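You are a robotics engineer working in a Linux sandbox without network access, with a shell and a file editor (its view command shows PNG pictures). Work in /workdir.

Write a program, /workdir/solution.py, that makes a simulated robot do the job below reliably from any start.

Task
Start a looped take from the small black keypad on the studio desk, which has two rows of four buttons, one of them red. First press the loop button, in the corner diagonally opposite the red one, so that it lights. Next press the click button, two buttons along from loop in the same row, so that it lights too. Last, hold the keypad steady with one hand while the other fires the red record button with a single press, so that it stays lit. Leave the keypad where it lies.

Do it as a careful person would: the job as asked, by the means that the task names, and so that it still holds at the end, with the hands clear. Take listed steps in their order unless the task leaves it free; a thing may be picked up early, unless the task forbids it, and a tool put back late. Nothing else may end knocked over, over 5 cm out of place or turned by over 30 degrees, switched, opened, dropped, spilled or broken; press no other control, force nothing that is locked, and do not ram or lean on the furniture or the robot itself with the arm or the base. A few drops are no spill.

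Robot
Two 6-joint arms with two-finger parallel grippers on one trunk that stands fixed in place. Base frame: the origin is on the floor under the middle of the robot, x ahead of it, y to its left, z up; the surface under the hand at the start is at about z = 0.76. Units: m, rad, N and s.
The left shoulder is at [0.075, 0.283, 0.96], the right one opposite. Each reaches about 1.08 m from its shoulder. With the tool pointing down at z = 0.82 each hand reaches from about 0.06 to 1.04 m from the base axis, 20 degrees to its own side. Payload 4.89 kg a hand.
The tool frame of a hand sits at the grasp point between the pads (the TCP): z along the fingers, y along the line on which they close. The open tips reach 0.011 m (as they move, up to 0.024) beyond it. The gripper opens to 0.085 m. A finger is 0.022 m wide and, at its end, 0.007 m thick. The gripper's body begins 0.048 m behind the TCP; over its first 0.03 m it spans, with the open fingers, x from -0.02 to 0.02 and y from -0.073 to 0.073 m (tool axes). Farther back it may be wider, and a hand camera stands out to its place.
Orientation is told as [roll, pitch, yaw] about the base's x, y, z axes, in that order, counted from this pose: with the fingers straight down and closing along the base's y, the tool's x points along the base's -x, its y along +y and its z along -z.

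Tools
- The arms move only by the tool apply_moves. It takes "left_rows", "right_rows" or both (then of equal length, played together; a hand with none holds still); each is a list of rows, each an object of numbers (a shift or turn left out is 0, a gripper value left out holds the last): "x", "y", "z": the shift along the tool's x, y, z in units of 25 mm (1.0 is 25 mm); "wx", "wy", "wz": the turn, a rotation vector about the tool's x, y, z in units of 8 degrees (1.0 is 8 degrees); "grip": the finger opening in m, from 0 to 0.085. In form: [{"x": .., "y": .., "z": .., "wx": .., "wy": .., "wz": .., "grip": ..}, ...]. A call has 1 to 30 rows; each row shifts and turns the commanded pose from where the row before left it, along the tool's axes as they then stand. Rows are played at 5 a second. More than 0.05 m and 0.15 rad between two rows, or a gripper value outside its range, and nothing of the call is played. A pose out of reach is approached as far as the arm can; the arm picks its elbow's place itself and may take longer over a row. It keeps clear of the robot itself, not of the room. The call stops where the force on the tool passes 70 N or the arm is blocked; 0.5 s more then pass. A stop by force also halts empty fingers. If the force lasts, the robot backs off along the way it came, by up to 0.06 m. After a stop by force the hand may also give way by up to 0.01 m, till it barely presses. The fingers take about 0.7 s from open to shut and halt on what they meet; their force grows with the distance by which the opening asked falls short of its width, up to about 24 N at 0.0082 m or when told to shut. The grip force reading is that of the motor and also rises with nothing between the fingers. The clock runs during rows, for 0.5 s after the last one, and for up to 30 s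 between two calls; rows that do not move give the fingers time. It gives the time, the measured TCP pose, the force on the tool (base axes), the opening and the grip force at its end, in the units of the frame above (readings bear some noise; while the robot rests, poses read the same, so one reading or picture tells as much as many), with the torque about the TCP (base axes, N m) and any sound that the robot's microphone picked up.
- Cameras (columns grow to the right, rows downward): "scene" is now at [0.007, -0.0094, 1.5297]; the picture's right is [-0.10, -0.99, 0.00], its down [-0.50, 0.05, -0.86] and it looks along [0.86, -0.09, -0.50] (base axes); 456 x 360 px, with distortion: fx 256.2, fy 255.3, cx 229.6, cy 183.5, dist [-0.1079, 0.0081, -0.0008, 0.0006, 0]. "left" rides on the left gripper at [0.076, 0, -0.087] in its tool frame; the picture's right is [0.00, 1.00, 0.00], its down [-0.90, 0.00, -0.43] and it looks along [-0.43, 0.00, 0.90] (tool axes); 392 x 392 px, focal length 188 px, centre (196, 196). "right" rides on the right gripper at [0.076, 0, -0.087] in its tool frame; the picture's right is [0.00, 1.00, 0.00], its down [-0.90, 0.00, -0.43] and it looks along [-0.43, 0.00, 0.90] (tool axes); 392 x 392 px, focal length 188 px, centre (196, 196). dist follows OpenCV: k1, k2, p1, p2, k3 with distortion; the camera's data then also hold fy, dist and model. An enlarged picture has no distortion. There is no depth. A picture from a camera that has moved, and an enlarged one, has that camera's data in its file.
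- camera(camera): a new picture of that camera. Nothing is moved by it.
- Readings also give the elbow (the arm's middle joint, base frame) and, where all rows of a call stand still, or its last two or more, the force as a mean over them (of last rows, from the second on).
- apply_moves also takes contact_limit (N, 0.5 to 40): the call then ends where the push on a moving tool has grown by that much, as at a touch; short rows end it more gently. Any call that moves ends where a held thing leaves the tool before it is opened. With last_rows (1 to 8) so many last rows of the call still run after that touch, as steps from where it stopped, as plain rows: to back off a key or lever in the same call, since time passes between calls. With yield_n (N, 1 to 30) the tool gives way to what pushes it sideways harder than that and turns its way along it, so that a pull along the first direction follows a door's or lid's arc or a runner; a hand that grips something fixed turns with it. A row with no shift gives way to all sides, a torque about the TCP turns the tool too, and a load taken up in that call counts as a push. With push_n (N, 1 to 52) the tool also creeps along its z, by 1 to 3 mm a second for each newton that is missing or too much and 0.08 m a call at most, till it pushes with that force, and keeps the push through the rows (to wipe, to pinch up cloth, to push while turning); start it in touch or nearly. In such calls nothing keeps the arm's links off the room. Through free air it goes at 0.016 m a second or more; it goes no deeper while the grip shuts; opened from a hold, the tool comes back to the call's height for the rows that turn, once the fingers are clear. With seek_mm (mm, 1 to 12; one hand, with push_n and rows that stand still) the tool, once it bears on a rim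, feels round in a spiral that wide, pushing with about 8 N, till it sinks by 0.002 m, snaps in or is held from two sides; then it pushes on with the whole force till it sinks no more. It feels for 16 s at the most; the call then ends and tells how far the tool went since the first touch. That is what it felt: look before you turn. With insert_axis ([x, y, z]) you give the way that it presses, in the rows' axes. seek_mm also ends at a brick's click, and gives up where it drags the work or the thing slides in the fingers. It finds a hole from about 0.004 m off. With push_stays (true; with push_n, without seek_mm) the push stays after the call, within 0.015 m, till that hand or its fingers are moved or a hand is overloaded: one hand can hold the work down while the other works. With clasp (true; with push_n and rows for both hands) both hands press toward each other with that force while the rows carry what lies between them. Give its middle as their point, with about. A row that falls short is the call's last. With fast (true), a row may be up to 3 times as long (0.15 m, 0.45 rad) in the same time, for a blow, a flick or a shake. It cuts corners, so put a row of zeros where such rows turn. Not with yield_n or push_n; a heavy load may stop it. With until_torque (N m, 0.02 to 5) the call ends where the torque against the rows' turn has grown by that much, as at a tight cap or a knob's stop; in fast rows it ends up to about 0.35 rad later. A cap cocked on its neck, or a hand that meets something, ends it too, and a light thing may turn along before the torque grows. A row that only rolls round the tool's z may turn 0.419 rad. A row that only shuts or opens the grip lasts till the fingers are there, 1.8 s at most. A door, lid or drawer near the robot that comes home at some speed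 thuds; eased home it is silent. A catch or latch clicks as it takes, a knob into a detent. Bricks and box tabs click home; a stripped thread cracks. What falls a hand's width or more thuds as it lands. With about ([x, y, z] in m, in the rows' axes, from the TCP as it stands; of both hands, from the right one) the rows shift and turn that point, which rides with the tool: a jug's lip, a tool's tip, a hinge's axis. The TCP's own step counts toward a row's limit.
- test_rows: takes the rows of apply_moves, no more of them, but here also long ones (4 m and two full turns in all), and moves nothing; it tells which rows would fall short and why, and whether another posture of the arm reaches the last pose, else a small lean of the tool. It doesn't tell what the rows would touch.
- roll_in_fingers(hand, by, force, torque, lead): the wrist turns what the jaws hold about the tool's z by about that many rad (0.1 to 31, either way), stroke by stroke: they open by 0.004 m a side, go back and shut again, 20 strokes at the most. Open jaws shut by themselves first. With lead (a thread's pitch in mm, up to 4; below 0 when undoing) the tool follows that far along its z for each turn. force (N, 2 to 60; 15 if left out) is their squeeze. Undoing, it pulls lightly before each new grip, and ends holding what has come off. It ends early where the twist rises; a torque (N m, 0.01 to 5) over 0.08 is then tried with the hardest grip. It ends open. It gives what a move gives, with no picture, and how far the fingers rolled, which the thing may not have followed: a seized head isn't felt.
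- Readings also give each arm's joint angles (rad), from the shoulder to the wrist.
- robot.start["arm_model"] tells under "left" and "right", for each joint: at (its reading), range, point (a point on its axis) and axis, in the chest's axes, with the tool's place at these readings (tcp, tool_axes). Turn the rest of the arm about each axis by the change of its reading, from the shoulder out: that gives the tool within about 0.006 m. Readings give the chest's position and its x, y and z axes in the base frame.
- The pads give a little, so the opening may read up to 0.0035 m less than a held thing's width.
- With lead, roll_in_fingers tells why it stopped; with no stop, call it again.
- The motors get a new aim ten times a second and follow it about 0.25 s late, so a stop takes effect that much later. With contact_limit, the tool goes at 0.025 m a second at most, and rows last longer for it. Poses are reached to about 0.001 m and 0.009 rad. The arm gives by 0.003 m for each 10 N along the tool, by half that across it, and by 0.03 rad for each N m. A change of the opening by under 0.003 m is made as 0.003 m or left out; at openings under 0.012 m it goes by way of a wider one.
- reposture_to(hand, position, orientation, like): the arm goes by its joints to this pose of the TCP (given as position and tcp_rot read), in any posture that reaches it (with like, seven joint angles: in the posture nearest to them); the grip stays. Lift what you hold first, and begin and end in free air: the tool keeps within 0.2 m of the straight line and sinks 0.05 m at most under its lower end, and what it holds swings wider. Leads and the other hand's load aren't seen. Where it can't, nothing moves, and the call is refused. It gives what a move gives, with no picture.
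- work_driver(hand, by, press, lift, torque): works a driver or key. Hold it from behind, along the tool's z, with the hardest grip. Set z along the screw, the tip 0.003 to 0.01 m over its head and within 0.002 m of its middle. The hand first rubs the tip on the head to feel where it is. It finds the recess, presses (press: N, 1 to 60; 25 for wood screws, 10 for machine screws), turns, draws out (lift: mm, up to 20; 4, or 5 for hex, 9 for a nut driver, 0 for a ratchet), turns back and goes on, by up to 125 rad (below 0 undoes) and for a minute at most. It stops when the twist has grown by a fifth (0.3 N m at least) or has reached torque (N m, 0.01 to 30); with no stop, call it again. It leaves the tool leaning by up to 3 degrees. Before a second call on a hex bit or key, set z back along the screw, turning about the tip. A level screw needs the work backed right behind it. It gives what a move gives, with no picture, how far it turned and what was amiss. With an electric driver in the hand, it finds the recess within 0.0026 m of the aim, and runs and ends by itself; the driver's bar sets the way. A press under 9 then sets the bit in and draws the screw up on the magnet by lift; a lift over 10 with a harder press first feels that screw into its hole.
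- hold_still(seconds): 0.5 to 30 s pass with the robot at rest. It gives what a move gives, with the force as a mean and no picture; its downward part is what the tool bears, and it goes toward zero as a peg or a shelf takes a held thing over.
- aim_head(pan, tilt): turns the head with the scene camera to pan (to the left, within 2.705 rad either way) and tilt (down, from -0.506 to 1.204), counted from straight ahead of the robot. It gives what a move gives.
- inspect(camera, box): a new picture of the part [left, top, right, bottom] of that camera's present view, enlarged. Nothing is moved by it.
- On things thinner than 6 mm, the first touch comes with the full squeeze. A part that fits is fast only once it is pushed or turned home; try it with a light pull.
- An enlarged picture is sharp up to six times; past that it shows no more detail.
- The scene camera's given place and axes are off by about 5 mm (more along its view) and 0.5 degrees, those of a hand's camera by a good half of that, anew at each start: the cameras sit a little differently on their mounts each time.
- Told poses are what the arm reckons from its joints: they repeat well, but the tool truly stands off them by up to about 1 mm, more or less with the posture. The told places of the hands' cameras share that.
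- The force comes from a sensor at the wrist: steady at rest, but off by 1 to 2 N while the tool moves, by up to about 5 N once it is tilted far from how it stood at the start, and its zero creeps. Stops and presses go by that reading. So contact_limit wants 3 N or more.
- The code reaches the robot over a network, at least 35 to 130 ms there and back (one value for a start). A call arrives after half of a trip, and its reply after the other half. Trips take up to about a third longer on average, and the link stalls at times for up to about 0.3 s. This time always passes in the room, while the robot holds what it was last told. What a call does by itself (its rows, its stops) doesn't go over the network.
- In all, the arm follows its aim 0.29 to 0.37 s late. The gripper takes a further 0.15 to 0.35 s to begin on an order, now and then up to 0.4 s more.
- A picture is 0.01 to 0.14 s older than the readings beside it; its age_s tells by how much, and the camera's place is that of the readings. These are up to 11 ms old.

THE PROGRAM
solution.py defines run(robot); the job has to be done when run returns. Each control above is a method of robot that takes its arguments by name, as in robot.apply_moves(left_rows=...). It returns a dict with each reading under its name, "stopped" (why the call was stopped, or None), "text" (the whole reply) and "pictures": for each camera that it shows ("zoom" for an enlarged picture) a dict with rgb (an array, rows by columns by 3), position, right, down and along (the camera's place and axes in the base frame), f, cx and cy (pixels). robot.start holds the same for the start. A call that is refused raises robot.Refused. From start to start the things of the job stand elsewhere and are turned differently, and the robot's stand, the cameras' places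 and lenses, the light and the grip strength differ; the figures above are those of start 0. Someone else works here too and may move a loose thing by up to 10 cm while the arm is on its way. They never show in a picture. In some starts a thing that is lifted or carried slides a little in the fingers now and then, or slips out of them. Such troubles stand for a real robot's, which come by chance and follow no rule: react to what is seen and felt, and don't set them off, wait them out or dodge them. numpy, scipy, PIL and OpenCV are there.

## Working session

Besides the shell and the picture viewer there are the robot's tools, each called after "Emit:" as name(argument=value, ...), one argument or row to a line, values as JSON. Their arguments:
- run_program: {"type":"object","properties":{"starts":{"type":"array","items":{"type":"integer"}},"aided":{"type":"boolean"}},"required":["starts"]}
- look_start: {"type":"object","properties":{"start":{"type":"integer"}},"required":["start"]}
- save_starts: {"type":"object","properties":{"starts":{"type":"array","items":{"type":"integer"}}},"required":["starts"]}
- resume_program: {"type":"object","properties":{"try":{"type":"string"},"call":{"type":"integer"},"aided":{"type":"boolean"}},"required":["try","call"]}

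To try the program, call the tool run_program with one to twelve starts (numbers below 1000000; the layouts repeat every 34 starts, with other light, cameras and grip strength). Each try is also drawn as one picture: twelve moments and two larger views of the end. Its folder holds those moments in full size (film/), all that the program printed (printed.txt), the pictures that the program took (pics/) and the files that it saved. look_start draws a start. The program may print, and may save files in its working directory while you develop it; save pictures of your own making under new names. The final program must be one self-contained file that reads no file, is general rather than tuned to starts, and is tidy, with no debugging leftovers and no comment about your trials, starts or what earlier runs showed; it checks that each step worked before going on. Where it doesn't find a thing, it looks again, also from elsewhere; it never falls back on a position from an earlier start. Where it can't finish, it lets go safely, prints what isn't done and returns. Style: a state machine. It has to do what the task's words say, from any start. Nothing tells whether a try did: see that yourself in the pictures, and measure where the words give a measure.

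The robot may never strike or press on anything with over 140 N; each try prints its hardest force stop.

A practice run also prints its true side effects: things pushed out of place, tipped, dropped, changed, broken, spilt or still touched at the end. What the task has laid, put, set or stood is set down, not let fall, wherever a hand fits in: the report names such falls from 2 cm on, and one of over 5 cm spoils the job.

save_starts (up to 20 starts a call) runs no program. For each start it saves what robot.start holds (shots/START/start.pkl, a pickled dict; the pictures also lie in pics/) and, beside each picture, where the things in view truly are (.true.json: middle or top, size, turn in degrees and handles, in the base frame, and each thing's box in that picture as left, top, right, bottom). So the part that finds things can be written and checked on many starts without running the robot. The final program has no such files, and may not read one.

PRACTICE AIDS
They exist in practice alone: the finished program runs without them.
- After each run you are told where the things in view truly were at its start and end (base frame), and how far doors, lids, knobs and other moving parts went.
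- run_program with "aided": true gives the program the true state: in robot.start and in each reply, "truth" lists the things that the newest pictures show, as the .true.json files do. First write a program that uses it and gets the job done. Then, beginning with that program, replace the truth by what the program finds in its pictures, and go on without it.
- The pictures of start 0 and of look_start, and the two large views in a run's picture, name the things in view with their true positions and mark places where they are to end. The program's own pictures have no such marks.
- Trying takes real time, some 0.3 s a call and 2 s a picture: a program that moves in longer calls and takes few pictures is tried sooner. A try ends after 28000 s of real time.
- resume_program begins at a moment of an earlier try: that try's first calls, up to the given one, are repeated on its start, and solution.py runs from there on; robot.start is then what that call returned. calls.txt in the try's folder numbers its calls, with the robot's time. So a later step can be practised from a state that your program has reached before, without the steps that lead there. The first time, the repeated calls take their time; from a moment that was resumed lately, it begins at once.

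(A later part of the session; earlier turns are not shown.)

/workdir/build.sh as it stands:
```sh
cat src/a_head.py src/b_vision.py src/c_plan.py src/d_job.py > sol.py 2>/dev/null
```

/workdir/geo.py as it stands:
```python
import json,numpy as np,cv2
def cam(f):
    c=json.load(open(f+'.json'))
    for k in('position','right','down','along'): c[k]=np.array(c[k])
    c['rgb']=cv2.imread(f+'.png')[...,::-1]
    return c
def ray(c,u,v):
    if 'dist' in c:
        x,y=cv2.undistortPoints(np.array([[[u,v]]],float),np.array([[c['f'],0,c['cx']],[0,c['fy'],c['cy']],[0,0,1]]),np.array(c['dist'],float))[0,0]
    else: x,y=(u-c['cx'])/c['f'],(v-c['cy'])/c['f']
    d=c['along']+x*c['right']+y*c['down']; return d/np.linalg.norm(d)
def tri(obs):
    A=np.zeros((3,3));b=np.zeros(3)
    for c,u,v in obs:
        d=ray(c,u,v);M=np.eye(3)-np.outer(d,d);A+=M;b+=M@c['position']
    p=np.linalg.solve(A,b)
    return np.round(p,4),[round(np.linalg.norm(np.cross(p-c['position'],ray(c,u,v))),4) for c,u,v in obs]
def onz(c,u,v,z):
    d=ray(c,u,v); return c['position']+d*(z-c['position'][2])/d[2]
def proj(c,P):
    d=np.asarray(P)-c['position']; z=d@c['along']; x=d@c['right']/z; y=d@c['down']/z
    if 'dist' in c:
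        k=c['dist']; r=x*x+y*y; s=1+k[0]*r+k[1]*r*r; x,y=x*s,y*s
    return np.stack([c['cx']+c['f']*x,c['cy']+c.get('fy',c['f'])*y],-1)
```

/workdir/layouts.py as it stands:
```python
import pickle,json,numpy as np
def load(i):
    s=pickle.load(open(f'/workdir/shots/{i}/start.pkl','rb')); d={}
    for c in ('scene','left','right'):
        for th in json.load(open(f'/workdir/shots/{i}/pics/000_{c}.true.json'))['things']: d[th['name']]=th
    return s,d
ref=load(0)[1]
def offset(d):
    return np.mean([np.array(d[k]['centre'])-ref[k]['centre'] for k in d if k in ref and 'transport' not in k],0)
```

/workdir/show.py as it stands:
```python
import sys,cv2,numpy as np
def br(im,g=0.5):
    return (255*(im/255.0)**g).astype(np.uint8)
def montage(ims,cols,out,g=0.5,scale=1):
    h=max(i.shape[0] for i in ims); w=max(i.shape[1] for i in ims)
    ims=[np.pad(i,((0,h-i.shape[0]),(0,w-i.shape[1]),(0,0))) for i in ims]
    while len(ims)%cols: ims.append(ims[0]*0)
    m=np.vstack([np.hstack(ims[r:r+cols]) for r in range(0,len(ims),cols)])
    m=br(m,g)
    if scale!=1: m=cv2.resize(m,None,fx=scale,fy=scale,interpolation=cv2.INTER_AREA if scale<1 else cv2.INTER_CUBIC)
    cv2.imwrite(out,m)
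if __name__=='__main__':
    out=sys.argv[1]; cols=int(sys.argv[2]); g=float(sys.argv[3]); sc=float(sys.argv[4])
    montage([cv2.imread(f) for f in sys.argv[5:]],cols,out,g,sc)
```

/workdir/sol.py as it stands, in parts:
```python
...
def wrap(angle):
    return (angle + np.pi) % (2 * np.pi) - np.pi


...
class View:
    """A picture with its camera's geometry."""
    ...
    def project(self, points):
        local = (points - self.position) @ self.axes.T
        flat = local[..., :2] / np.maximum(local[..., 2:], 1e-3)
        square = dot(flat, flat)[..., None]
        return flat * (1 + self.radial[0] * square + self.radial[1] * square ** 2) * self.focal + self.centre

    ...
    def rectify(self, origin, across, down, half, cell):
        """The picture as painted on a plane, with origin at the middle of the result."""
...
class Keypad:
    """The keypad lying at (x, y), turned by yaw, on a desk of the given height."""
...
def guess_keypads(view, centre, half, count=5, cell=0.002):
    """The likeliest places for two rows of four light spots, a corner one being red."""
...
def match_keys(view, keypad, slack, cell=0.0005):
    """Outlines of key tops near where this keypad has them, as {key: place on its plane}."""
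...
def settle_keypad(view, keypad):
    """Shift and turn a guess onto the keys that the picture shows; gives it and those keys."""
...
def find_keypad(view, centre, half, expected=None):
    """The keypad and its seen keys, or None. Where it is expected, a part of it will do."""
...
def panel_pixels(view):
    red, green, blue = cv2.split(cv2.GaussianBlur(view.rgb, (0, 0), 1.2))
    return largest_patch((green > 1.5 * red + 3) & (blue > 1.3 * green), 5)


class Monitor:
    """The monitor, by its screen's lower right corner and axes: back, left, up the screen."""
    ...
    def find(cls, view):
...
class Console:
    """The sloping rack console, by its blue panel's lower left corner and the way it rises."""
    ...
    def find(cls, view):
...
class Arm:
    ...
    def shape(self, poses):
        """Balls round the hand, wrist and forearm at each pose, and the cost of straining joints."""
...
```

```bash
cd /workdir; cat solution.py; ls runs runs/006_start0 runs/007_start0/pics; cat runs/006_start0/printed.txt | head -60; cat shots/0/pics/000_scene.true.json | head -c 2500
```

```text
import numpy as np, pickle
from scipy.spatial.transform import Rotation as Rot
R0=np.diag([-1.,1,-1])
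def pose(r,h): return np.array(r[h+'_position']), Rot.from_euler('xyz',r[h+'_tcp_rot']).as_matrix()@R0
def tool(az,tilt,roll):
    return Rot.from_euler('ZYZ',[az,-tilt,0]).as_matrix()@R0@Rot.from_rotvec([0,0,roll]).as_matrix()
def line(p0,Ra,p1,Rb,step=0.035,turn=0.13,n=None,grip=None):
    w=Rot.from_matrix(Ra.T@Rb).as_rotvec()
    if n is None: n=int(max(1,np.ceil(np.linalg.norm(p1-p0)/step),np.ceil(np.linalg.norm(w)/turn)))
    rows=[];R=Ra
    for i in range(n):
        d=R.T@(p1-p0)/n/0.025; t=np.degrees(w/n)/8
        row=dict(zip(('x','y','z','wx','wy','wz'),map(float,np.r_[d,t])))
        if grip is not None: row['grip']=grip
        rows.append(row); R=R@Rot.from_rotvec(w/n).as_matrix()
    return rows
class X:
    def __init__(s,robot): s.robot=robot; s.r=robot.start; s.log=[]
    def call(s,n,**k):
        r=getattr(s.robot,n)(**k); s.log.append((n,k,r))
        if 'left_position' in r: s.r=r
        return r
    def go(s,h,p,R,grip=None,**k):
        rows=line(*pose(s.r,h),np.array(p),R,grip=grip,**k)
        for i in range(0,len(rows),30):
            r=s.call('apply_moves',**{h+'_rows':rows[i:i+30]})
        q,Q=pose(r,h)
        print('go',h,r['stopped'],np.round(q-p,4),round(Rot.from_matrix(Q.T@R).magnitude(),4),r[h+'_joint angles'],r[h+'_force'],r['time'])
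        return r
    def pic(s,c): return s.call('camera',camera=c)['pictures'][c]
    def zoom(s,c,p,pt,w):
        d=np.array(pt)-p['position']; u=p['cx']+p['f']*d@p['right']/(d@p['along']); v=p['cy']+p['f']*d@p['down']/(d@p['along'])
        H,W=p['rgb'].shape[:2]; h=w*H/W
        u=np.clip(u,w,W-w); v=np.clip(v,h,H-h)
        return s.call('inspect',camera=c,box=[int(u-w),int(v-h),int(u+w),int(v+h)])['pictures']['zoom']
    def save(s): pickle.dump(s.log,open('log.pkl','wb'))
def run(robot):
    x=X(robot)
    x.call('aim_head',pan=0.45,tilt=0.5)
    p=x.pic('scene')
    P=np.array([0.62,0.33,1.1])
    d=P+[0,0,0.08]-p['position']; az=np.arctan2(d[1],d[0]); el=np.arctan2(-d[2],np.hypot(d[0],d[1]))
    print(az,el)
    for roll in (0,np.pi/2):
        R=tool(az,-el,roll)
        x.go('left',P,R,grip=0.0,n=14)
        x.zoom('scene',p,P-0.05*R[:,2],45)
        x.zoom('scene',p,P,20)
    x.go('left',[0.6,0.38,0.95],tool(0,0.6,1.5))
    x.go('right',[0.6,-0.38,0.95],tool(0,0.6,-1.5))
    x.call('aim_head',pan=0.15,tilt=0.6)
    p=x.pic('scene')
    x.zoom('scene',p,[1.05,0.5,1.0],110)
    x.zoom('scene',p,[0.95,-0.15,0.8],76)
    x.go('left',[0.65,0.3,1.0],tool(0,1.1,2.9))
    x.pic('left')
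    x.go('right',[0.7,-0.1,1.0],tool(0.6,1.2,-2.7))
    x.pic('right')
    x.save()
runs:
003_start0
004_start0
005_start0
006_start0
007_start0

runs/006_start0:
calls.txt
film
film.png
log.pkl
pics
printed.txt
solution.py

runs/007_start0/pics:
000_left.json
000_left.png
000_right.json
000_right.png
000_scene.json
000_scene.png
002_scene.json
002_scene.png
004_zoom.json
004_zoom.png
005_zoom.json
005_zoom.png
008_zoom.json
008_zoom.png
009_zoom.json
009_zoom.png
014_scene.json
014_scene.png
015_zoom.json
015_zoom.png
016_zoom.json
016_zoom.png
018_left.json
018_left.png
021_right.json
021_right.png
go left None [-0.0001  0.0006 -0.0006] 0.0022 [0.056, 0.192, 0.0, 1.843, 2.334, 1.56, -1.543] [0.2, -0.3, 0.4] 4.5
go left None [-0.0002 -0.001   0.0015] 0.0027 [0.243, 0.731, 0.0, 1.569, 2.897, 1.571, -2.897] [0.3, -1.1, 0.0] 7.7
go left None [0.0003 0.0005 0.    ] 0.0029 [0.311, 0.979, 0.0, 1.169, 2.747, 1.611, -2.84] [0.4, -1.2, 0.4] 9.4
go left None [-0.0001  0.0002 -0.0001] 0.0022 [0.305, 1.012, 0.0, 1.176, 2.789, 1.607, -2.843] [0.4, -0.9, 0.3] 10.9
loop None time: 15.6
left_position: [0.8791, 0.0285, 0.8215]
left_tcp_rot: [0.164, 0.583, -3.089]
left_force: [0.6, -1.2, -0.2]
left_ft_torque: [0.13, 0.04, 0.08]
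left_gripper_width: 0.0
left_finger_force: 19.4
left_joint angles: [0.309, 1.004, 0.0, 1.176, 2.78, 1.609, -2.841]
left_elbow: [0.3992, 0.3048, 1.1879]
right_position: [0.5505, -0.2436, 1.0434]
right_tcp_rot: [0.0, 0.0, 0.0]
right_force: [0.1, -0.6, 0.0]
right_ft_torque: [0.09, 0.01, 0.0]
right_gripper_width: 0.0851
right_finger_force: 0.2
right_joint angles: [0.086, 0.058, 0.0, 1.768, 1.826, 1.571, 0.086]
right_elbow: [0.084, -0.4111, 1.384]
left joints allow a turn about the tool's z of: [0.175, -5.76]
a touch in row 15; it went on from row 17
chest position: [-0.0001, -0.0, 0.96]
chest axes: [[1.0, 0.0, 0.0001], [0.0, 1.0, 0.0], [-0.0001, 0.0, 1.0]]
head pan, tilt: [0.051, 0.648]
heard: click
[-0.0004 -0.0002  0.0116]
go left None [ 0.0002  0.0002 -0.0003] 0.0034 [0.314, 0.967, 0.0, 1.168, 2.735, 1.613, -2.838] [0.3, -1.1, 0.3] 16.5
go left None [0.0003 0.0001 0.0001] 0.0092 [0.241, 0.735, 0.0, 1.569, 2.904, 1.569, -2.908] [0.3, -1.1, -0.1] 18.0
go left None [-0.0002  0.0012 -0.0002] 0.0027 [0.311, 1.101, 0.0, 0.915, 2.611, 1.611, -2.841] [0.4, -0.7, -0.1] 19.9
go left None [ 0.0004 -0.0005  0.0001] 0.0025 [0.307, 1.134, 0.0, 0.915, 2.648, 1.607, -2.843] [0.1, -1.5, 0.0] 21.5
click None time: 25.1
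left_position: [0.9299, 0.015, 0.8149]
left_tcp_rot: [0.162, 0.579, -3.089]
left_force: [0.4, -1.0, 0.1]
left_ft_torque: [0.1, 0.02, 0.08]
left_gripper_width: 0.0
left_finger_force: 18.9
left_joint angles: [0.305, 1.134, 0.0, 0.918, 2.651, 1.607, -2.845]
left_elbow: [0.4251, 0.2979, 1.14]
right_position: [0.5506, -0.2436, 1.0434]
right_tcp_rot: [0.0, 0.0, 0.0]
right_force: [0.2, -0.6, 0.5]
right_ft_torque: [0.1, 0.01, -0.02]
right_gripper_width: 0.0851
right_finger_force: 0.0
right_joint angles: [0.086, 0.058, 0.0, 1.768, 1.826, 1.571, 0.086]
right_elbow: [0.084, -0.4111, 1.384]
left joints allow a turn about the tool's z of: [0.175, -5.76]
a touch in row 11; it went on from row 12
chest position: [0.0, -0.0, 0.96]
chest axes: [[1.0, 0.0, 0.0], [0.0, 1.0, 0.0], [0.0, 0.0, 1.0]]
head pan, tilt: [0.051, 0.648]
heard: click
[0.0001 0.0006 0.0047]
go left None [ 0.0002 -0.0004  0.0004] 0.0027 [0.314, 1.091, 0.0, 0.908, 2.599, 1.613, -2.838] [0.4, -0.8, -0.3] 26.2
go left None [ 0.0004  0.0003 -0.0006] 0.0042 [0.241, 0.737, 0.0, 1.571, 2.909, 1.571, -2.897] [0.8, -1.4, -0.4] 27.9
go left None [-0.0008 -0.0003 -0.0001] 0.0042 [0.269, 1.154, 0.0, 0.791, 2.539, 1.588, -2.875] [0.7, -1.4, 0.0] 30.1
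go left None [0.0007 0.0005 0.0003] 0.0064 [0.262, 1.183, 0.0, 0.794, 2.576, 1.578, -2.889] [0.5, -1.2, 0.5] 31.6
{"time_s": 0.0, "things": [{"name": "transport keypad", "centre": [0.928, 0.036, 0.774], "size": [0.116, 0.09, 0.029], "yaw": -17.0, "tilt": 0, "foot_top_z": [0.76, 0.789], "box": [184, 215, 211, 238]}, {"name": "keyboard arrow right key", "centre": [0.763, 0.365, 0.77], "handles": [[0.763, 0.365, 0.771]], "moves": "slides", "axis": [0.0, 0.0, -1.0], "now": -0.0, "shut_open": [0.0, 0.002]}, {"name": "keyboard arrow down key", "centre": [0.763, 0.389, 0.77], "handles": [[0.763, 0.389, 0.771]], "moves": "slides", "axis": [0.0, 0.0, -1.0], "now": -0.0, "shut_open": [0.0, 0.002]}, {"name": "keyboard arrow left key", "centre": [0.764, 0.413, 0.77], "handles": [[0.764, 0.413, 0.771]], "moves": "slides", "axis": [0.0, 0.0, -1.0], "now": -0.0, "shut_open": [0.0, 0.002]}, {"name": "keyboard number pad 0 key", "centre": [0.786, 0.34, 0.77], "handles": [[0.786, 0.34, 0.771]], "moves": "slides", "axis": [0.0, 0.0, -1.0], "now": -0.0, "shut_open": [0.0, 0.002]}, {"name": "keyboard number pad point key", "centre": [0.785, 0.316, 0.77], "handles": [[0.785, 0.316, 0.771]], "moves": "slides", "axis": [0.0, 0.0, -1.0], "now": -0.0, "shut_open": [0.0, 0.002]}, {"name": "keyboard arrow up key", "centre": [0.787, 0.388, 0.77], "handles": [[0.787, 0.388, 0.771]], "moves": "slides", "axis": [0.0, 0.0, -1.0], "now": -0.0, "shut_open": [0.0, 0.002]}, {"name": "keyboard number pad plus key", "centre": [0.785, 0.292, 0.77], "handles": [[0.785, 0.292, 0.771]], "moves": "slides", "axis": [0.0, 0.0, -1.0], "now": -0.0, "shut_open": [0.0, 0.002]}, {"name": "undo key", "centre": [0.764, 0.461, 0.77], "handles": [[0.764, 0.461, 0.771]], "moves": "slides", "axis": [0.0, 0.0, -1.0], "now": -0.0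, "shut_open": [0.0, 0.002], "box": [87, 256, 99, 260]}, {"name": "keyboard number pad 1 key", "centre": [0.809, 0.34, 0.77], "handles": [[0.809, 0.34, 0.771]], "moves": "slides", "axis": [0.0, 0.0, -1.0], "now": -0.0, "shut_open": [0.0, 0.002]}, {"name": "keyboard number pad 2 key", "centre": [0.809, 0.316, 0.77], "handles": [[0.809, 0.316, 0.771]], "moves": "slides", "axis": [0.0, 0.0, -1.0], "now": -0.0, "shut_open": [0.0, 0.002]}, {"name": "keyboard number pad 3 key", "centre": [0.808, 0.292, 0.77], "handles": [[0.808, 0.292, 0.771]], "moves": "slides", "axis": [0.0, 0.0, -1.0], "now": -0.0, "shut_open": [0.0, 0.002]}, {"name": "keyboard star key", "centre": [0.788, 0.46, 0.77], "handles": [[0.788, 0.46, 0.771]], "moves": "slides", "axis": [0.0, 0.0, -1.0], "now": -0.0, "shut_open": [0.0, 0.002]},
```

```bash
cd /workdir; python3 show.py /tmp/a.png 2 0.6 1 runs/006_start0/pics/{009,019,030,040}_zoom.png; python3 show.py /tmp/b.png 3 0.5 1 runs/007_start0/pics/014_scene.png runs/007_start0/pics/015_zoom.png runs/007_start0/pics/016_zoom.png; python3 -c "
import cv2
print(cv2.imread('/tmp/a.png').shape, cv2.imread('/tmp/b.png').shape)"
```

```text
(720, 912, 3) (360, 1368, 3)
```

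View /tmp/a.png

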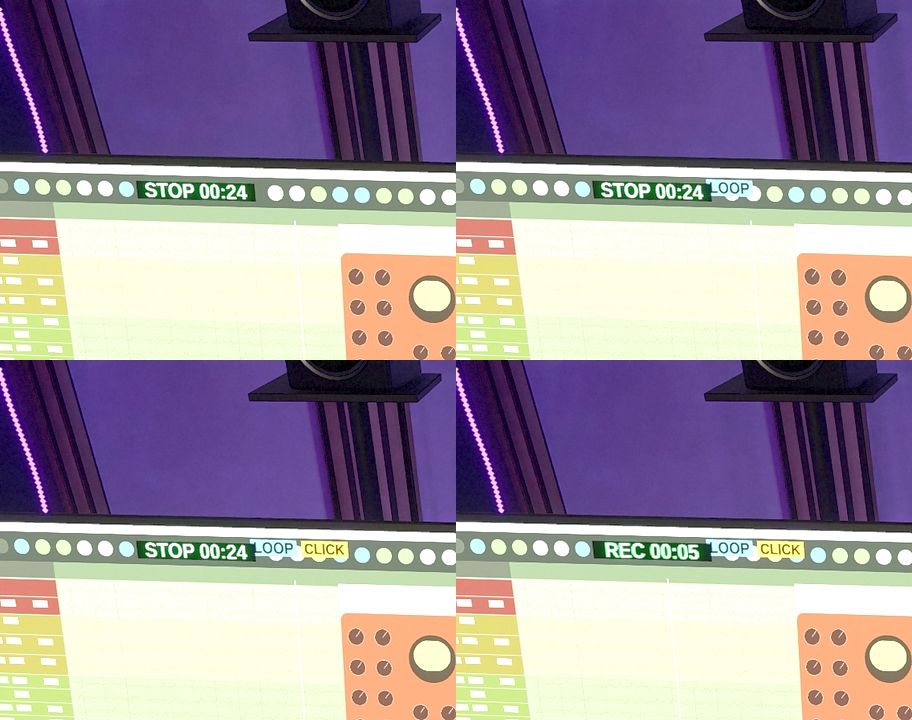

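View /tmp/b.png

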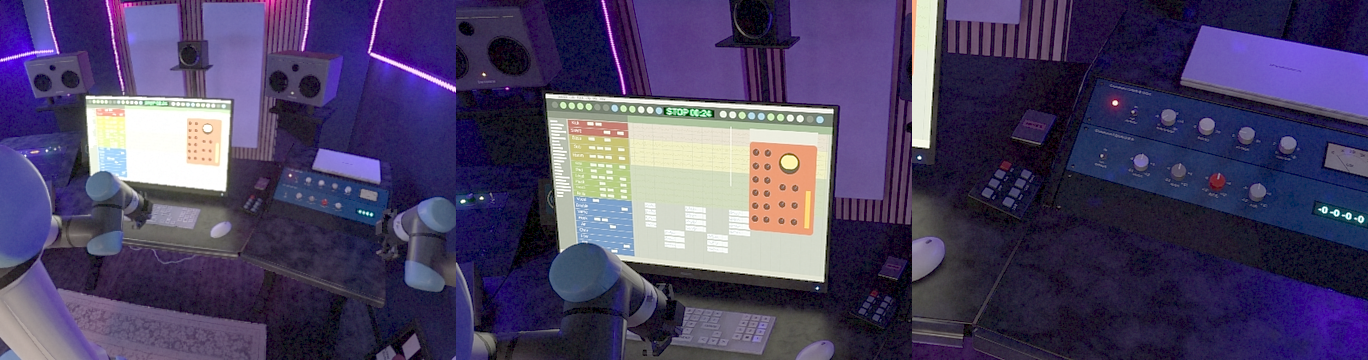

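```bash
cd /workdir; sh build.sh; cat > t_vis.py <<'EOF'
import sys,glob,time
from sol import *
import geo
np.set_printoptions(precision=4,suppress=True,linewidth=200)
true=Keypad(0.928,0.036,np.radians(-17))
v=View(geo.cam('runs/007_start0/pics/015_zoom')); m=Monitor.find(v); print('monitor',m and (m.corner,m.axes[:,0],m.outline))
v=View(geo.cam('runs/007_start0/pics/016_zoom')); c=Console.find(v); print('console',c and (c.corner,c.axes[:,0]))
for f in sorted(glob.glob('runs/00[3-7]_start0/pics/*.png')):
    p=geo.cam(f[:-4]); v=View(p)
    px=v.project(true.origin); H,W=v.rgb.shape[:2]
    if not(0<px[0]<W and 0<px[1]<H) or (true.origin-v.position)@v.axes[2]<0: continue
    t=time.time(); r=find_keypad(v,np.array([0.93,0.07]),0.22); t=time.time()-t
    dist=np.linalg.norm(true.origin-v.position)
    print(f,'f %.0f'%v.focal[0],'mm/px %.2f'%(1000*dist/v.focal[0]),r and (r[0].place[:3]-true.place[:3],sorted(r[1])),'%.1fs'%t)
EOF
python3 t_vis.py
```

```text
monitor (array([0.9653, 0.1768, 0.818 ]), array([ 0.9441, -0.0522, -0.3256]), array([[0.9653, 0.1768, 0.818 ],
       [1.0971, 0.1743, 1.2008],
       [1.1357, 0.905 , 1.1955]]))
console None
runs/003_start0/pics/000_left.png f 188 mm/px 3.34 None 0.2s
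runs/003_start0/pics/000_right.png f 188 mm/px 3.36 None 0.2s
runs/003_start0/pics/000_scene.png f 256 mm/px 4.62 (array([0.0031, 0.0074, 6.2739]), [0, 1, 2, 3, 4, 6, 7]) 0.3s
runs/003_start0/pics/002_scene.png f 256 mm/px 4.60 None 0.3s
runs/003_start0/pics/003_zoom.png f 753 mm/px 1.57 (array([0.0009, 0.0081, 6.2815]), [0, 1, 2, 3, 4, 5, 6, 7]) 0.3s
runs/003_start0/pics/004_zoom.png f 1522 mm/px 0.77 (array([0.0011, 0.0079, 6.2804]), [0, 1, 2, 3, 4, 5, 6, 7]) 0.3s
runs/003_start0/pics/005_zoom.png f 2918 mm/px 0.40 (array([0.001 , 0.0079, 6.2806]), [0, 1, 2, 3, 4, 5, 6, 7]) 0.3s
runs/003_start0/pics/006_zoom.png f 1527 mm/px 0.77 (array([0.0011, 0.008 , 6.2803]), [0, 1, 2, 3, 4, 5, 6, 7]) 0.3s
runs/004_start0/pics/000_left.png f 188 mm/px 3.34 None 0.2s
runs/004_start0/pics/000_right.png f 188 mm/px 3.36 None 0.2s
runs/004_start0/pics/000_scene.png f 256 mm/px 4.62 (array([0.0031, 0.0074, 6.2739]), [0, 1, 2, 3, 4, 6, 7]) 0.3s
runs/004_start0/pics/002_scene.png f 256 mm/px 4.61 (array([0.0005, 0.0087, 6.2757]), [0, 1, 2, 3, 4, 5, 7]) 0.3s
runs/004_start0/pics/008_left.png f 188 mm/px 2.97 (array([ 0.0007, -0.0011,  6.2777]), [0, 1, 2, 3, 4, 5, 6, 7]) 0.3s
runs/004_start0/pics/009_right.png f 188 mm/px 3.07 None 0.2s
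runs/004_start0/pics/011_left.png f 188 mm/px 2.23 (array([0.0001, 0.0002, 6.2765]), [0, 2, 3, 4, 5, 6, 7]) 0.3s
runs/004_start0/pics/012_zoom.png f 951 mm/px 1.24 (array([0.0008, 0.0078, 6.2809]), [0, 1, 2, 3, 4, 5, 6, 7]) 0.3s
runs/004_start0/pics/015_left.png f 188 mm/px 1.69 None 0.3s
runs/004_start0/pics/016_zoom.png f 616 mm/px 0.52 None 0.3s
runs/004_start0/pics/019_right.png f 188 mm/px 2.41 (array([0.0024, 0.0073, 6.2787]), [0, 1, 2, 3, 4, 5, 6, 7]) 0.3s
runs/004_start0/pics/021_left.png f 188 mm/px 1.05 None 0.3s
runs/004_start0/pics/022_zoom.png f 462 mm/px 0.43 (array([-0.0019,  0.0014,  6.2758]), [0, 1, 2, 3, 4, 5, 6, 7]) 0.3s
runs/004_start0/pics/024_left.png f 188 mm/px 1.04 None 0.3s
runs/004_start0/pics/025_scene.png f 256 mm/px 4.61 (array([0.0005, 0.0086, 6.2718]), [0, 1, 2, 3, 4, 5, 7]) 0.3s
runs/004_start0/pics/026_right.png f 188 mm/px 2.41 (array([0.0025, 0.0068, 6.2826]), [0, 1, 2, 3, 4, 5, 6, 7]) 0.3s
runs/005_start0/pics/000_left.png f 188 mm/px 3.34 None 0.2s
runs/005_start0/pics/000_right.png f 188 mm/px 3.36 None 0.2s
runs/005_start0/pics/000_scene.png f 256 mm/px 4.62 (array([0.0031, 0.0074, 6.2739]), [0, 1, 2, 3, 4, 6, 7]) 0.3s
runs/005_start0/pics/002_scene.png f 256 mm/px 4.61 (array([0.001 , 0.0086, 6.2619]), [0, 1, 2, 3, 4, 5, 6, 7]) 0.3s
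runs/005_start0/pics/007_left.png f 188 mm/px 0.90 (array([-0.0014,  0.001 ,  6.2781]), [1, 2, 3, 4, 5, 6, 7]) 0.3s
runs/005_start0/pics/010_left.png f 188 mm/px 0.77 (array([-0.001 ,  0.001 ,  6.2782]), [1, 2, 3, 4, 5, 6, 7]) 0.3s
runs/005_start0/pics/015_left.png f 188 mm/px 0.76 (array([-0.0015,  0.0012,  6.2785]), [1, 2, 3, 4, 5, 6, 7]) 0.3s
runs/005_start0/pics/020_left.png f 188 mm/px 0.75 (array([-0.0014,  0.001 ,  6.2779]), [1, 2, 3, 4, 5, 6, 7]) 0.3s
runs/005_start0/pics/025_left.png f 188 mm/px 0.74 (array([-0.0012,  0.0011,  6.2786]), [1, 2, 3, 4, 5, 6, 7]) 0.2s
runs/005_start0/pics/029_left.png f 188 mm/px 0.74 (array([-0.0013,  0.0008,  6.2783]), [1, 2, 3, 4, 5, 6, 7]) 0.3s
runs/005_start0/pics/034_left.png f 188 mm/px 0.73 (array([-0.0015,  0.0009,  6.2782]), [1, 2, 3, 4, 5, 6, 7]) 0.3s
runs/005_start0/pics/039_left.png f 188 mm/px 0.73 None 0.2s
runs/005_start0/pics/044_left.png f 188 mm/px 0.72 None 0.2s
runs/005_start0/pics/056_left.png f 188 mm/px 1.00 (array([-0.0018,  0.0011,  6.2767]), [1, 2, 3, 4, 5, 6, 7]) 0.3s
runs/005_start0/pics/057_zoom.png f 410 mm/px 0.46 (array([-0.0018,  0.0013,  6.2781]), [1, 2, 3, 4, 5, 6, 7]) 0.3s
runs/005_start0/pics/058_zoom.png f 1524 mm/px 0.77 None 0.2s
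runs/006_start0/pics/000_left.png f 188 mm/px 3.34 None 0.2s
runs/006_start0/pics/000_right.png f 188 mm/px 3.36 None 0.2s
runs/006_start0/pics/000_scene.png f 256 mm/px 4.62 (array([0.0031, 0.0074, 6.2739]), [0, 1, 2, 3, 4, 6, 7]) 0.3s
runs/006_start0/pics/002_scene.png f 256 mm/px 4.61 (array([0.0005, 0.0087, 6.2757]), [0, 1, 2, 3, 4, 5, 7]) 0.3s
runs/006_start0/pics/006_left.png f 188 mm/px 1.28 (array([ 0.0002, -0.0002,  6.2729]), [0, 1, 2, 3, 4, 5, 6, 7]) 0.3s
runs/006_start0/pics/007_zoom.png f 528 mm/px 0.46 (array([ 0.0003, -0.0001,  6.2732]), [0, 1, 2, 3, 4, 5, 6, 7]) 0.3s
runs/006_start0/pics/008_zoom.png f 1939 mm/px 0.61 (array([0.0013, 0.0079, 6.2808]), [0, 1, 2, 3, 4, 5, 6, 7]) 0.3s
runs/006_start0/pics/016_left.png f 188 mm/px 1.27 (array([ 0.0002, -0.0002,  6.2744]), [1, 2, 3, 4, 5, 6, 7]) 0.3s
runs/006_start0/pics/017_zoom.png f 528 mm/px 0.45 (array([ 0.0001, -0.0001,  6.274 ]), [0, 1, 2, 3, 4, 5, 6, 7]) 0.3s
runs/006_start0/pics/018_zoom.png f 1939 mm/px 0.61 (array([0.0012, 0.0077, 6.2812]), [0, 1, 2, 3, 4, 5, 6, 7]) 0.3s
runs/006_start0/pics/027_left.png f 188 mm/px 1.27 (array([-0.0003, -0.0001,  6.2738]), [0, 1, 2, 3, 4, 5, 6, 7]) 0.3s
runs/006_start0/pics/028_zoom.png f 528 mm/px 0.45 (array([-0.0002, -0.0001,  6.2742]), [0, 1, 2, 3, 4, 5, 6, 7]) 0.3s
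runs/006_start0/pics/029_zoom.png f 1939 mm/px 0.61 (array([0.0012, 0.0078, 6.281 ]), [0, 1, 2, 3, 4, 5, 6, 7]) 0.3s
runs/006_start0/pics/037_left.png f 188 mm/px 1.27 (array([ 0.0002, -0.0002,  6.2718]), [1, 2, 3, 4, 5, 6, 7]) 0.3s
runs/006_start0/pics/038_zoom.png f 528 mm/px 0.45 (array([ 0.    , -0.0001,  6.2748]), [0, 1, 2, 3, 4, 5, 6, 7]) 0.3s
runs/006_start0/pics/039_zoom.png f 1939 mm/px 0.61 (array([0.0012, 0.0078, 6.281 ]), [0, 1, 2, 3, 4, 5, 6, 7]) 0.3s
runs/007_start0/pics/000_left.png f 188 mm/px 3.34 None 0.2s
runs/007_start0/pics/000_right.png f 188 mm/px 3.36 None 0.2s
runs/007_start0/pics/000_scene.png f 256 mm/px 4.62 (array([0.0031, 0.0074, 6.2739]), [0, 1, 2, 3, 4, 6, 7]) 0.3s
runs/007_start0/pics/002_scene.png f 256 mm/px 4.65 (array([0.0008, 0.0081, 6.2717]), [0, 1, 2, 3, 4, 5, 6, 7]) 0.3s
runs/007_start0/pics/014_scene.png f 256 mm/px 4.61 (array([0.0008, 0.0085, 6.2855]), [0, 1, 3, 4, 5, 6, 7]) 0.2s
runs/007_start0/pics/015_zoom.png f 484 mm/px 2.44 (array([-0.0002,  0.0077,  6.2776]), [0, 1, 2, 3, 4, 5, 6, 7]) 0.3s
runs/007_start0/pics/016_zoom.png f 732 mm/px 1.61 (array([0.0007, 0.0078, 6.2789]), [0, 1, 2, 3, 4, 5, 6, 7]) 0.2s
runs/007_start0/pics/018_left.png f 188 mm/px 2.83 (array([-0.003 , -0.0012,  6.2787]), [0, 1, 2, 3, 4, 5, 6, 7]) 0.3s
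runs/007_start0/pics/021_right.png f 188 mm/px 2.37 (array([0.0013, 0.0056, 6.2792]), [0, 1, 2, 3, 4, 5, 6, 7]) 0.2s
```

```bash
cd /workdir; python3 show.py /tmp/a.png 4 0.5 0.8 runs/004_start0/pics/{015_left,016_zoom,021_left,024_left}.png runs/005_start0/pics/{039_left,044_left,058_zoom,007_left}.png
python3 - <<'EOF'
from sol import *
import geo,show
v=View(geo.cam('runs/007_start0/pics/016_zoom'))
px=panel_pixels(v).astype(int); im=v.rgb.astype(np.uint8)[...,::-1].copy(); m=im*0; m[px[:,1],px[:,0]]=255
red, green, blue = cv2.split(cv2.GaussianBlur(v.rgb, (0, 0), 1.2))
m2=np.repeat((((green > 1.5 * red + 3) & (blue > 1.3 * green))*255).astype(np.uint8)[...,None],3,2)
show.montage([im,m,m2],3,'/tmp/b.png',0.5)
for p in [(200,110),(180,150),(300,130),(300,190),(400,230),(250,220),(100,300),(350,60),(200,40)]: print(p,red[p[1],p[0]],green[p[1],p[0]],blue[p[1],p[0]])
EOF
```

```text
(200, 110) 20.415426 5.228699 28.26018
(180, 150) 4.5415807 9.920965 32.21569
(300, 130) 23.508163 22.070444 38.120914
(300, 190) 11.188939 5.08975 17.154222
(400, 230) 2.7076747 8.797984 32.066578
(250, 220) 4.2623634 3.2093995 8.815423
(100, 300) 4.852626 4.044823 10.795387
(350, 60) 51.183186 32.263226 163.40347
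(200, 40) 3.161171 1.8283222 11.405283
```

View /tmp/a.png

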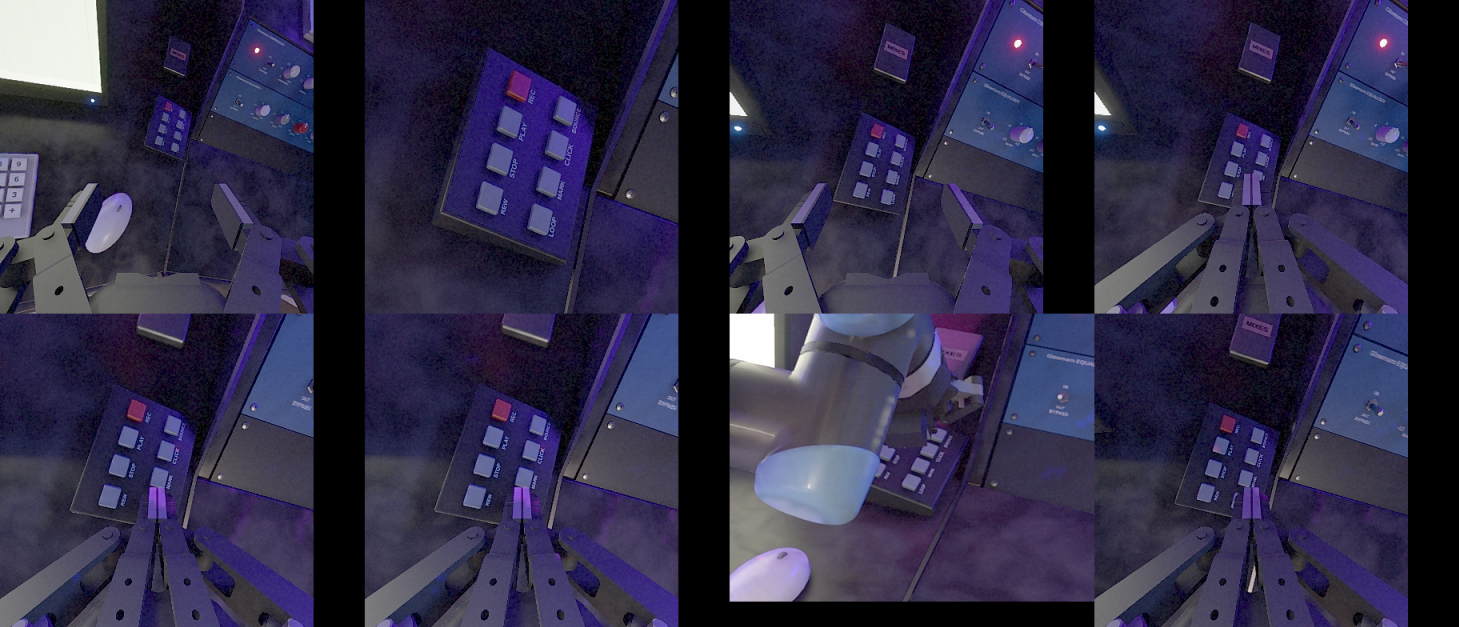

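View /tmp/b.png

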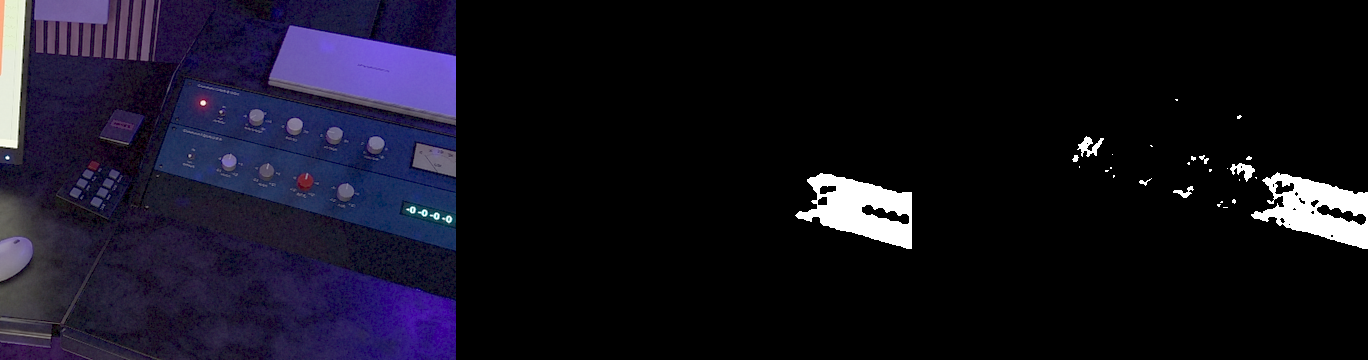

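```bash
cd /workdir; cat > t_dbg.py <<'EOF'
import sol
from sol import *
import geo,show
np.set_printoptions(precision=4,suppress=True,linewidth=200)
true=Keypad(0.928,0.036,np.radians(-17))
ims=[]
for f in ['004_start0/pics/015_left','004_start0/pics/016_zoom','004_start0/pics/021_left','005_start0/pics/039_left']:
    v=View(geo.cam('runs/'+f))
    gs=guess_keypads(v,np.array([0.93,0.07]),0.22)
    print(f,[np.round([*(g.place[:2]-true.place[:2]),wrap(g.place[2]-true.place[2])],3) for g in gs])
    print('  ',[len(settle_keypad(v,g)[1]) for g in gs], 'from truth',settle_keypad(v,true)[1].keys(), match_keys(v,true,0.007).keys())
    ims.append(v.rectify(true.origin,true.axes[:,0],-true.axes[:,1],(0.075,0.06),0.0004).astype(np.uint8)[...,::-1])
show.montage(ims,4,'/tmp/a.png',0.5)
EOF
python3 t_dbg.py
```

```text
004_start0/pics/015_left [array([-0.002,  0.   , -0.14 ]), array([-0.002, -0.002,  3.089]), array([-0.022,  0.01 ,  3.002]), array([-0.022,  0.01 , -0.052]), array([ 0.022, -0.012,  0.035])]
   [6, 3, 4, 3, 5] from truth dict_keys([2, 3, 4, 5, 6, 7]) dict_keys([0, 1, 2, 3, 4, 5, 6, 7])
004_start0/pics/016_zoom [array([-0.002,  0.   , -0.14 ]), array([-0.004,  0.   ,  3.002]), array([-0.022,  0.01 ,  3.002]), array([-0.024,  0.006,  0.035]), array([ 0.024, -0.012,  2.915])]
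   [6, 4, 4, 3, 2] from truth dict_keys([0, 3, 4, 5, 6, 7]) dict_keys([0, 1, 3, 4, 5, 6, 7])
004_start0/pics/021_left [array([-0.004,  0.   , -0.14 ]), array([-0.004,  0.   ,  3.002]), array([-0.018, -0.03 ,  3.002]), array([-0.018, -0.03 , -0.14 ]), array([-0.04 , -0.02 , -0.052])]
   [6, 6, 4, 3, 2] from truth dict_keys([0, 2, 3, 4, 5, 6, 7]) dict_keys([0, 1, 2, 3, 4, 5, 6, 7])
005_start0/pics/039_left [array([-0.002, -0.002,  0.035]), array([ 0.   , -0.002, -3.107]), array([-0.03 ,  0.01 , -3.107]), array([-0.032, -0.056,  1.518]), array([-0.016, -0.034,  3.002])]
   [6, 4, 3, 0, 0] from truth dict_keys([2, 3, 4, 5, 6, 7]) dict_keys([2, 3, 4, 5, 6, 7])
```

View /tmp/a.png

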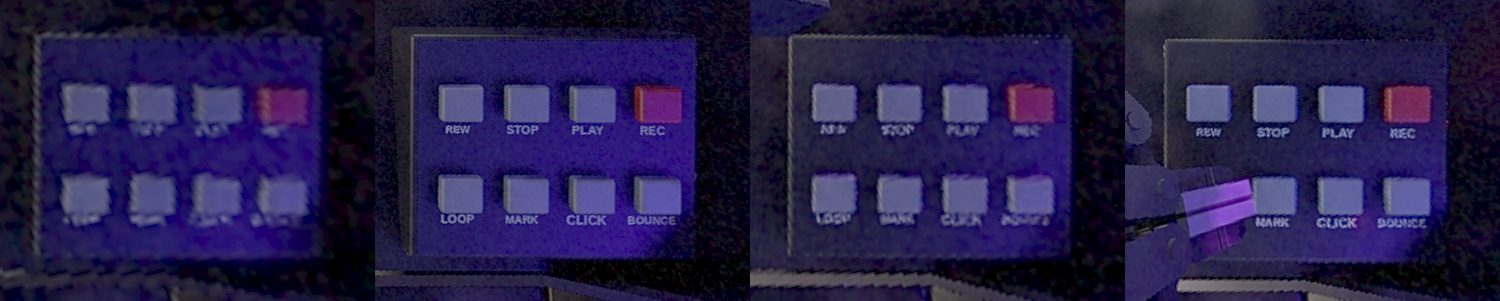

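```bash
cd /workdir; python3 - <<'EOF'
from layouts import *
import numpy as np
np.set_printoptions(precision=3,suppress=True,linewidth=200)
A=[]
for i in range(34):
    s,d=load(i); k=d['transport keypad']; o=offset(d)
    print(i,np.array(k['centre'][:2]),k['yaw'],'rel',(np.array(k['centre'])-o)[:2],'off',o[:2],np.array(s['left_position']),np.array(s['right_position']),s['head pan, tilt'])
EOF
cat runs/006_start0/calls.txt | head -20; python3 - <<'EOF'
import pickle
s=pickle.load(open('/workdir/shots/0/start.pkl','rb'))
print(s.keys()); print(s['arm_model']['left']['range'], s['arm_model']['right']['range'])
EOF
```

```text
0 [0.928 0.036] -17.0 rel [0.928 0.036] off [0. 0.] [0.598 0.344 1.07 ] [ 0.551 -0.244  1.043] [-0.101, 0.525]
1 [0.977 0.039] 176.0 rel [0.977 0.039] off [0. 0.] [0.655 0.32  1.036] [ 0.575 -0.263  1.043] [-0.255, 0.503]
2 [ 0.966 -0.018] -100.0 rel [0.966 0.032] off [-0.   -0.05] [0.603 0.294 0.997] [ 0.518 -0.291  1.   ] [-0.25, 0.897]
3 [0.897 0.143] -87.0 rel [0.897 0.143] off [0. 0.] [0.596 0.352 1.008] [ 0.6   -0.189  1.004] [0.162, 0.623]
4 [0.922 0.039] 18.0 rel [0.922 0.039] off [0. 0.] [0.594 0.326 1.033] [ 0.527 -0.191  1.05 ] [0.178, 0.483]
5 [0.909 0.076] 6.0 rel [0.909 0.076] off [0. 0.] [0.543 0.274 1.037] [ 0.707 -0.257  0.988] [0.407, 0.799]
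6 [0.985 0.085] -165.0 rel [0.935 0.035] off [0.05 0.05] [0.638 0.277 1.006] [ 0.646 -0.209  1.015] [-0.168, 0.483]
7 [ 0.977 -0.004] 36.0 rel [0.927 0.046] off [ 0.05 -0.05] [0.694 0.29  1.017] [ 0.598 -0.283  0.971] [-0.307, 0.712]
8 [0.926 0.056] -22.0 rel [0.926 0.056] off [0. 0.] [0.59  0.298 1.04 ] [ 0.602 -0.277  1.05 ] [0.115, 0.85]
9 [0.959 0.014] -104.0 rel [0.909 0.064] off [ 0.05 -0.05] [0.527 0.19  1.026] [ 0.58  -0.221  0.973] [0.337, 0.761]
10 [0.992 0.105] -115.0 rel [0.942 0.055] off [0.05 0.05] [0.651 0.33  1.043] [ 0.613 -0.203  0.978] [-0.169, 0.56]
11 [ 0.954 -0.003] -165.0 rel [0.954 0.047] off [ 0.   -0.05] [0.601 0.268 1.061] [ 0.61  -0.322  0.984] [-0.145, 0.548]
12 [0.891 0.017] -101.0 rel [0.891 0.067] off [ 0.   -0.05] [0.651 0.362 0.984] [ 0.586 -0.303  1.006] [-0.038, 0.531]
13 [0.94  0.201] -94.0 rel [0.89  0.151] off [0.05 0.05] [0.57  0.452 0.974] [ 0.616 -0.11   0.986] [0.246, 0.869]
14 [0.969 0.039] 14.0 rel [0.969 0.039] off [0. 0.] [0.589 0.293 1.076] [ 0.637 -0.255  1.05 ] [0.251, 0.609]
15 [ 0.957 -0.008] 82.0 rel [0.957 0.042] off [ 0.   -0.05] [0.617 0.255 0.973] [ 0.637 -0.318  1.053] [-0.136, 0.469]
16 [0.935 0.048] -126.0 rel [0.935 0.048] off [0. 0.] [0.512 0.228 1.011] [ 0.581 -0.159  1.035] [0.166, 0.829]
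17 [0.888 0.119] -98.0 rel [0.888 0.119] off [0. 0.] [0.706 0.383 1.015] [ 0.552 -0.095  0.988] [0.101, 0.742]
18 [0.904 0.047] 25.0 rel [0.904 0.047] off [0. 0.] [0.571 0.218 1.03 ] [ 0.536 -0.162  0.971] [0.002, 0.511]
19 [0.975 0.039] -79.0 rel [0.975 0.039] off [0. 0.] [0.529 0.293 1.06 ] [ 0.509 -0.233  1.067] [0.161, 0.585]
20 [0.994 0.012] -110.0 rel [0.944 0.062] off [ 0.05 -0.05] [0.495 0.263 1.076] [ 0.656 -0.293  1.01 ] [0.108, 0.705]
21 [0.88  0.102] -88.0 rel [0.88  0.102] off [0. 0.] [0.588 0.313 1.079] [ 0.689 -0.196  0.979] [-0.108, 0.586]
22 [0.938 0.003] 32.0 rel [0.938 0.053] off [ 0.   -0.05] [0.559 0.263 1.077] [ 0.637 -0.267  1.03 ] [0.295, 0.628]
23 [0.887 0.067] -99.0 rel [0.887 0.067] off [0. 0.] [0.574 0.317 1.002] [ 0.634 -0.209  0.999] [0.272, 0.693]
24 [0.964 0.114] -141.0 rel [0.914 0.064] off [0.05 0.05] [0.642 0.384 1.016] [ 0.548 -0.118  1.02 ] [0.145, 0.639]
25 [0.986 0.027] -99.0 rel [0.986 0.027] off [0. 0.] [0.657 0.342 1.004] [ 0.573 -0.271  0.99 ] [0.337, 0.539]
26 [0.934 0.047] -74.0 rel [0.934 0.047] off [0. 0.] [0.697 0.387 1.058] [ 0.647 -0.263  1.048] [0.099, 0.473]
27 [0.905 0.075] -5.0 rel [0.905 0.075] off [0. 0.] [0.61  0.3   1.032] [ 0.586 -0.213  1.029] [-0.218, 0.489]
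28 [0.92 0.05] -77.0 rel [0.92 0.05] off [0. 0.] [0.679 0.349 1.036] [ 0.613 -0.213  0.974] [0.119, 0.766]
29 [0.932 0.011] -137.0 rel [0.932 0.061] off [ 0.   -0.05] [0.638 0.341 1.077] [ 0.586 -0.256  0.978] [0.161, 0.799]
30 [0.997 0.075] -93.0 rel [0.997 0.075] off [0. 0.] [0.534 0.299 1.05 ] [ 0.555 -0.229  1.056] [-0.274, 0.578]
31 [0.953 0.03 ] 179.0 rel [0.953 0.03 ] off [0. 0.] [0.605 0.259 0.992] [ 0.602 -0.289  1.064] [-0.255, 0.75]
32 [0.93  0.194] -96.0 rel [0.88  0.144] off [0.05 0.05] [0.688 0.421 0.988] [ 0.611 -0.102  0.999] [0.087, 0.62]
33 [0.935 0.043] -115.0 rel [0.935 0.043] off [0. 0.] [0.607 0.355 1.041] [ 0.671 -0.178  0.983] [0.415, 0.623]
1 1.2 s aim_head
2 1.2 s camera
3 4.5 s apply_moves
4 7.7 s apply_moves
5 7.7 s camera
6 7.8 s inspect
7 7.8 s inspect
8 7.9 s inspect
9 9.4 s apply_moves
10 10.9 s apply_moves
11 15.6 s apply_moves
12 16.5 s apply_moves
13 18.0 s apply_moves
14 18.1 s camera
15 18.1 s inspect
16 18.2 s inspect
17 18.2 s inspect
18 19.9 s apply_moves
19 21.5 s apply_moves
20 25.1 s apply_moves
dict_keys(['stopped', 'text', 'time', 'left_position', 'left_tcp_rot', 'left_force', 'left_ft_torque', 'left_gripper_width', 'left_finger_force', 'left_joint angles', 'left_elbow', 'right_position', 'right_tcp_rot', 'right_force', 'right_ft_torque', 'right_gripper_width', 'right_finger_force', 'right_joint angles', 'right_elbow', 'chest position', 'chest axes', 'head pan, tilt', 'pictures', 'arm_model'])
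[[-2.96706, 2.96706], [-1.65806, 1.95477], [0.0, 0.0], [0.03491, 2.86234], [-1.15192, 4.76475], [-2.96706, 2.96706], [-3.05433, 3.05433]] [[-2.96706, 2.96706], [-1.65806, 1.95477], [0.0, 0.0], [0.03491, 2.86234], [-1.15192, 4.76475], [-2.96706, 2.96706], [-3.05433, 3.05433]]
```

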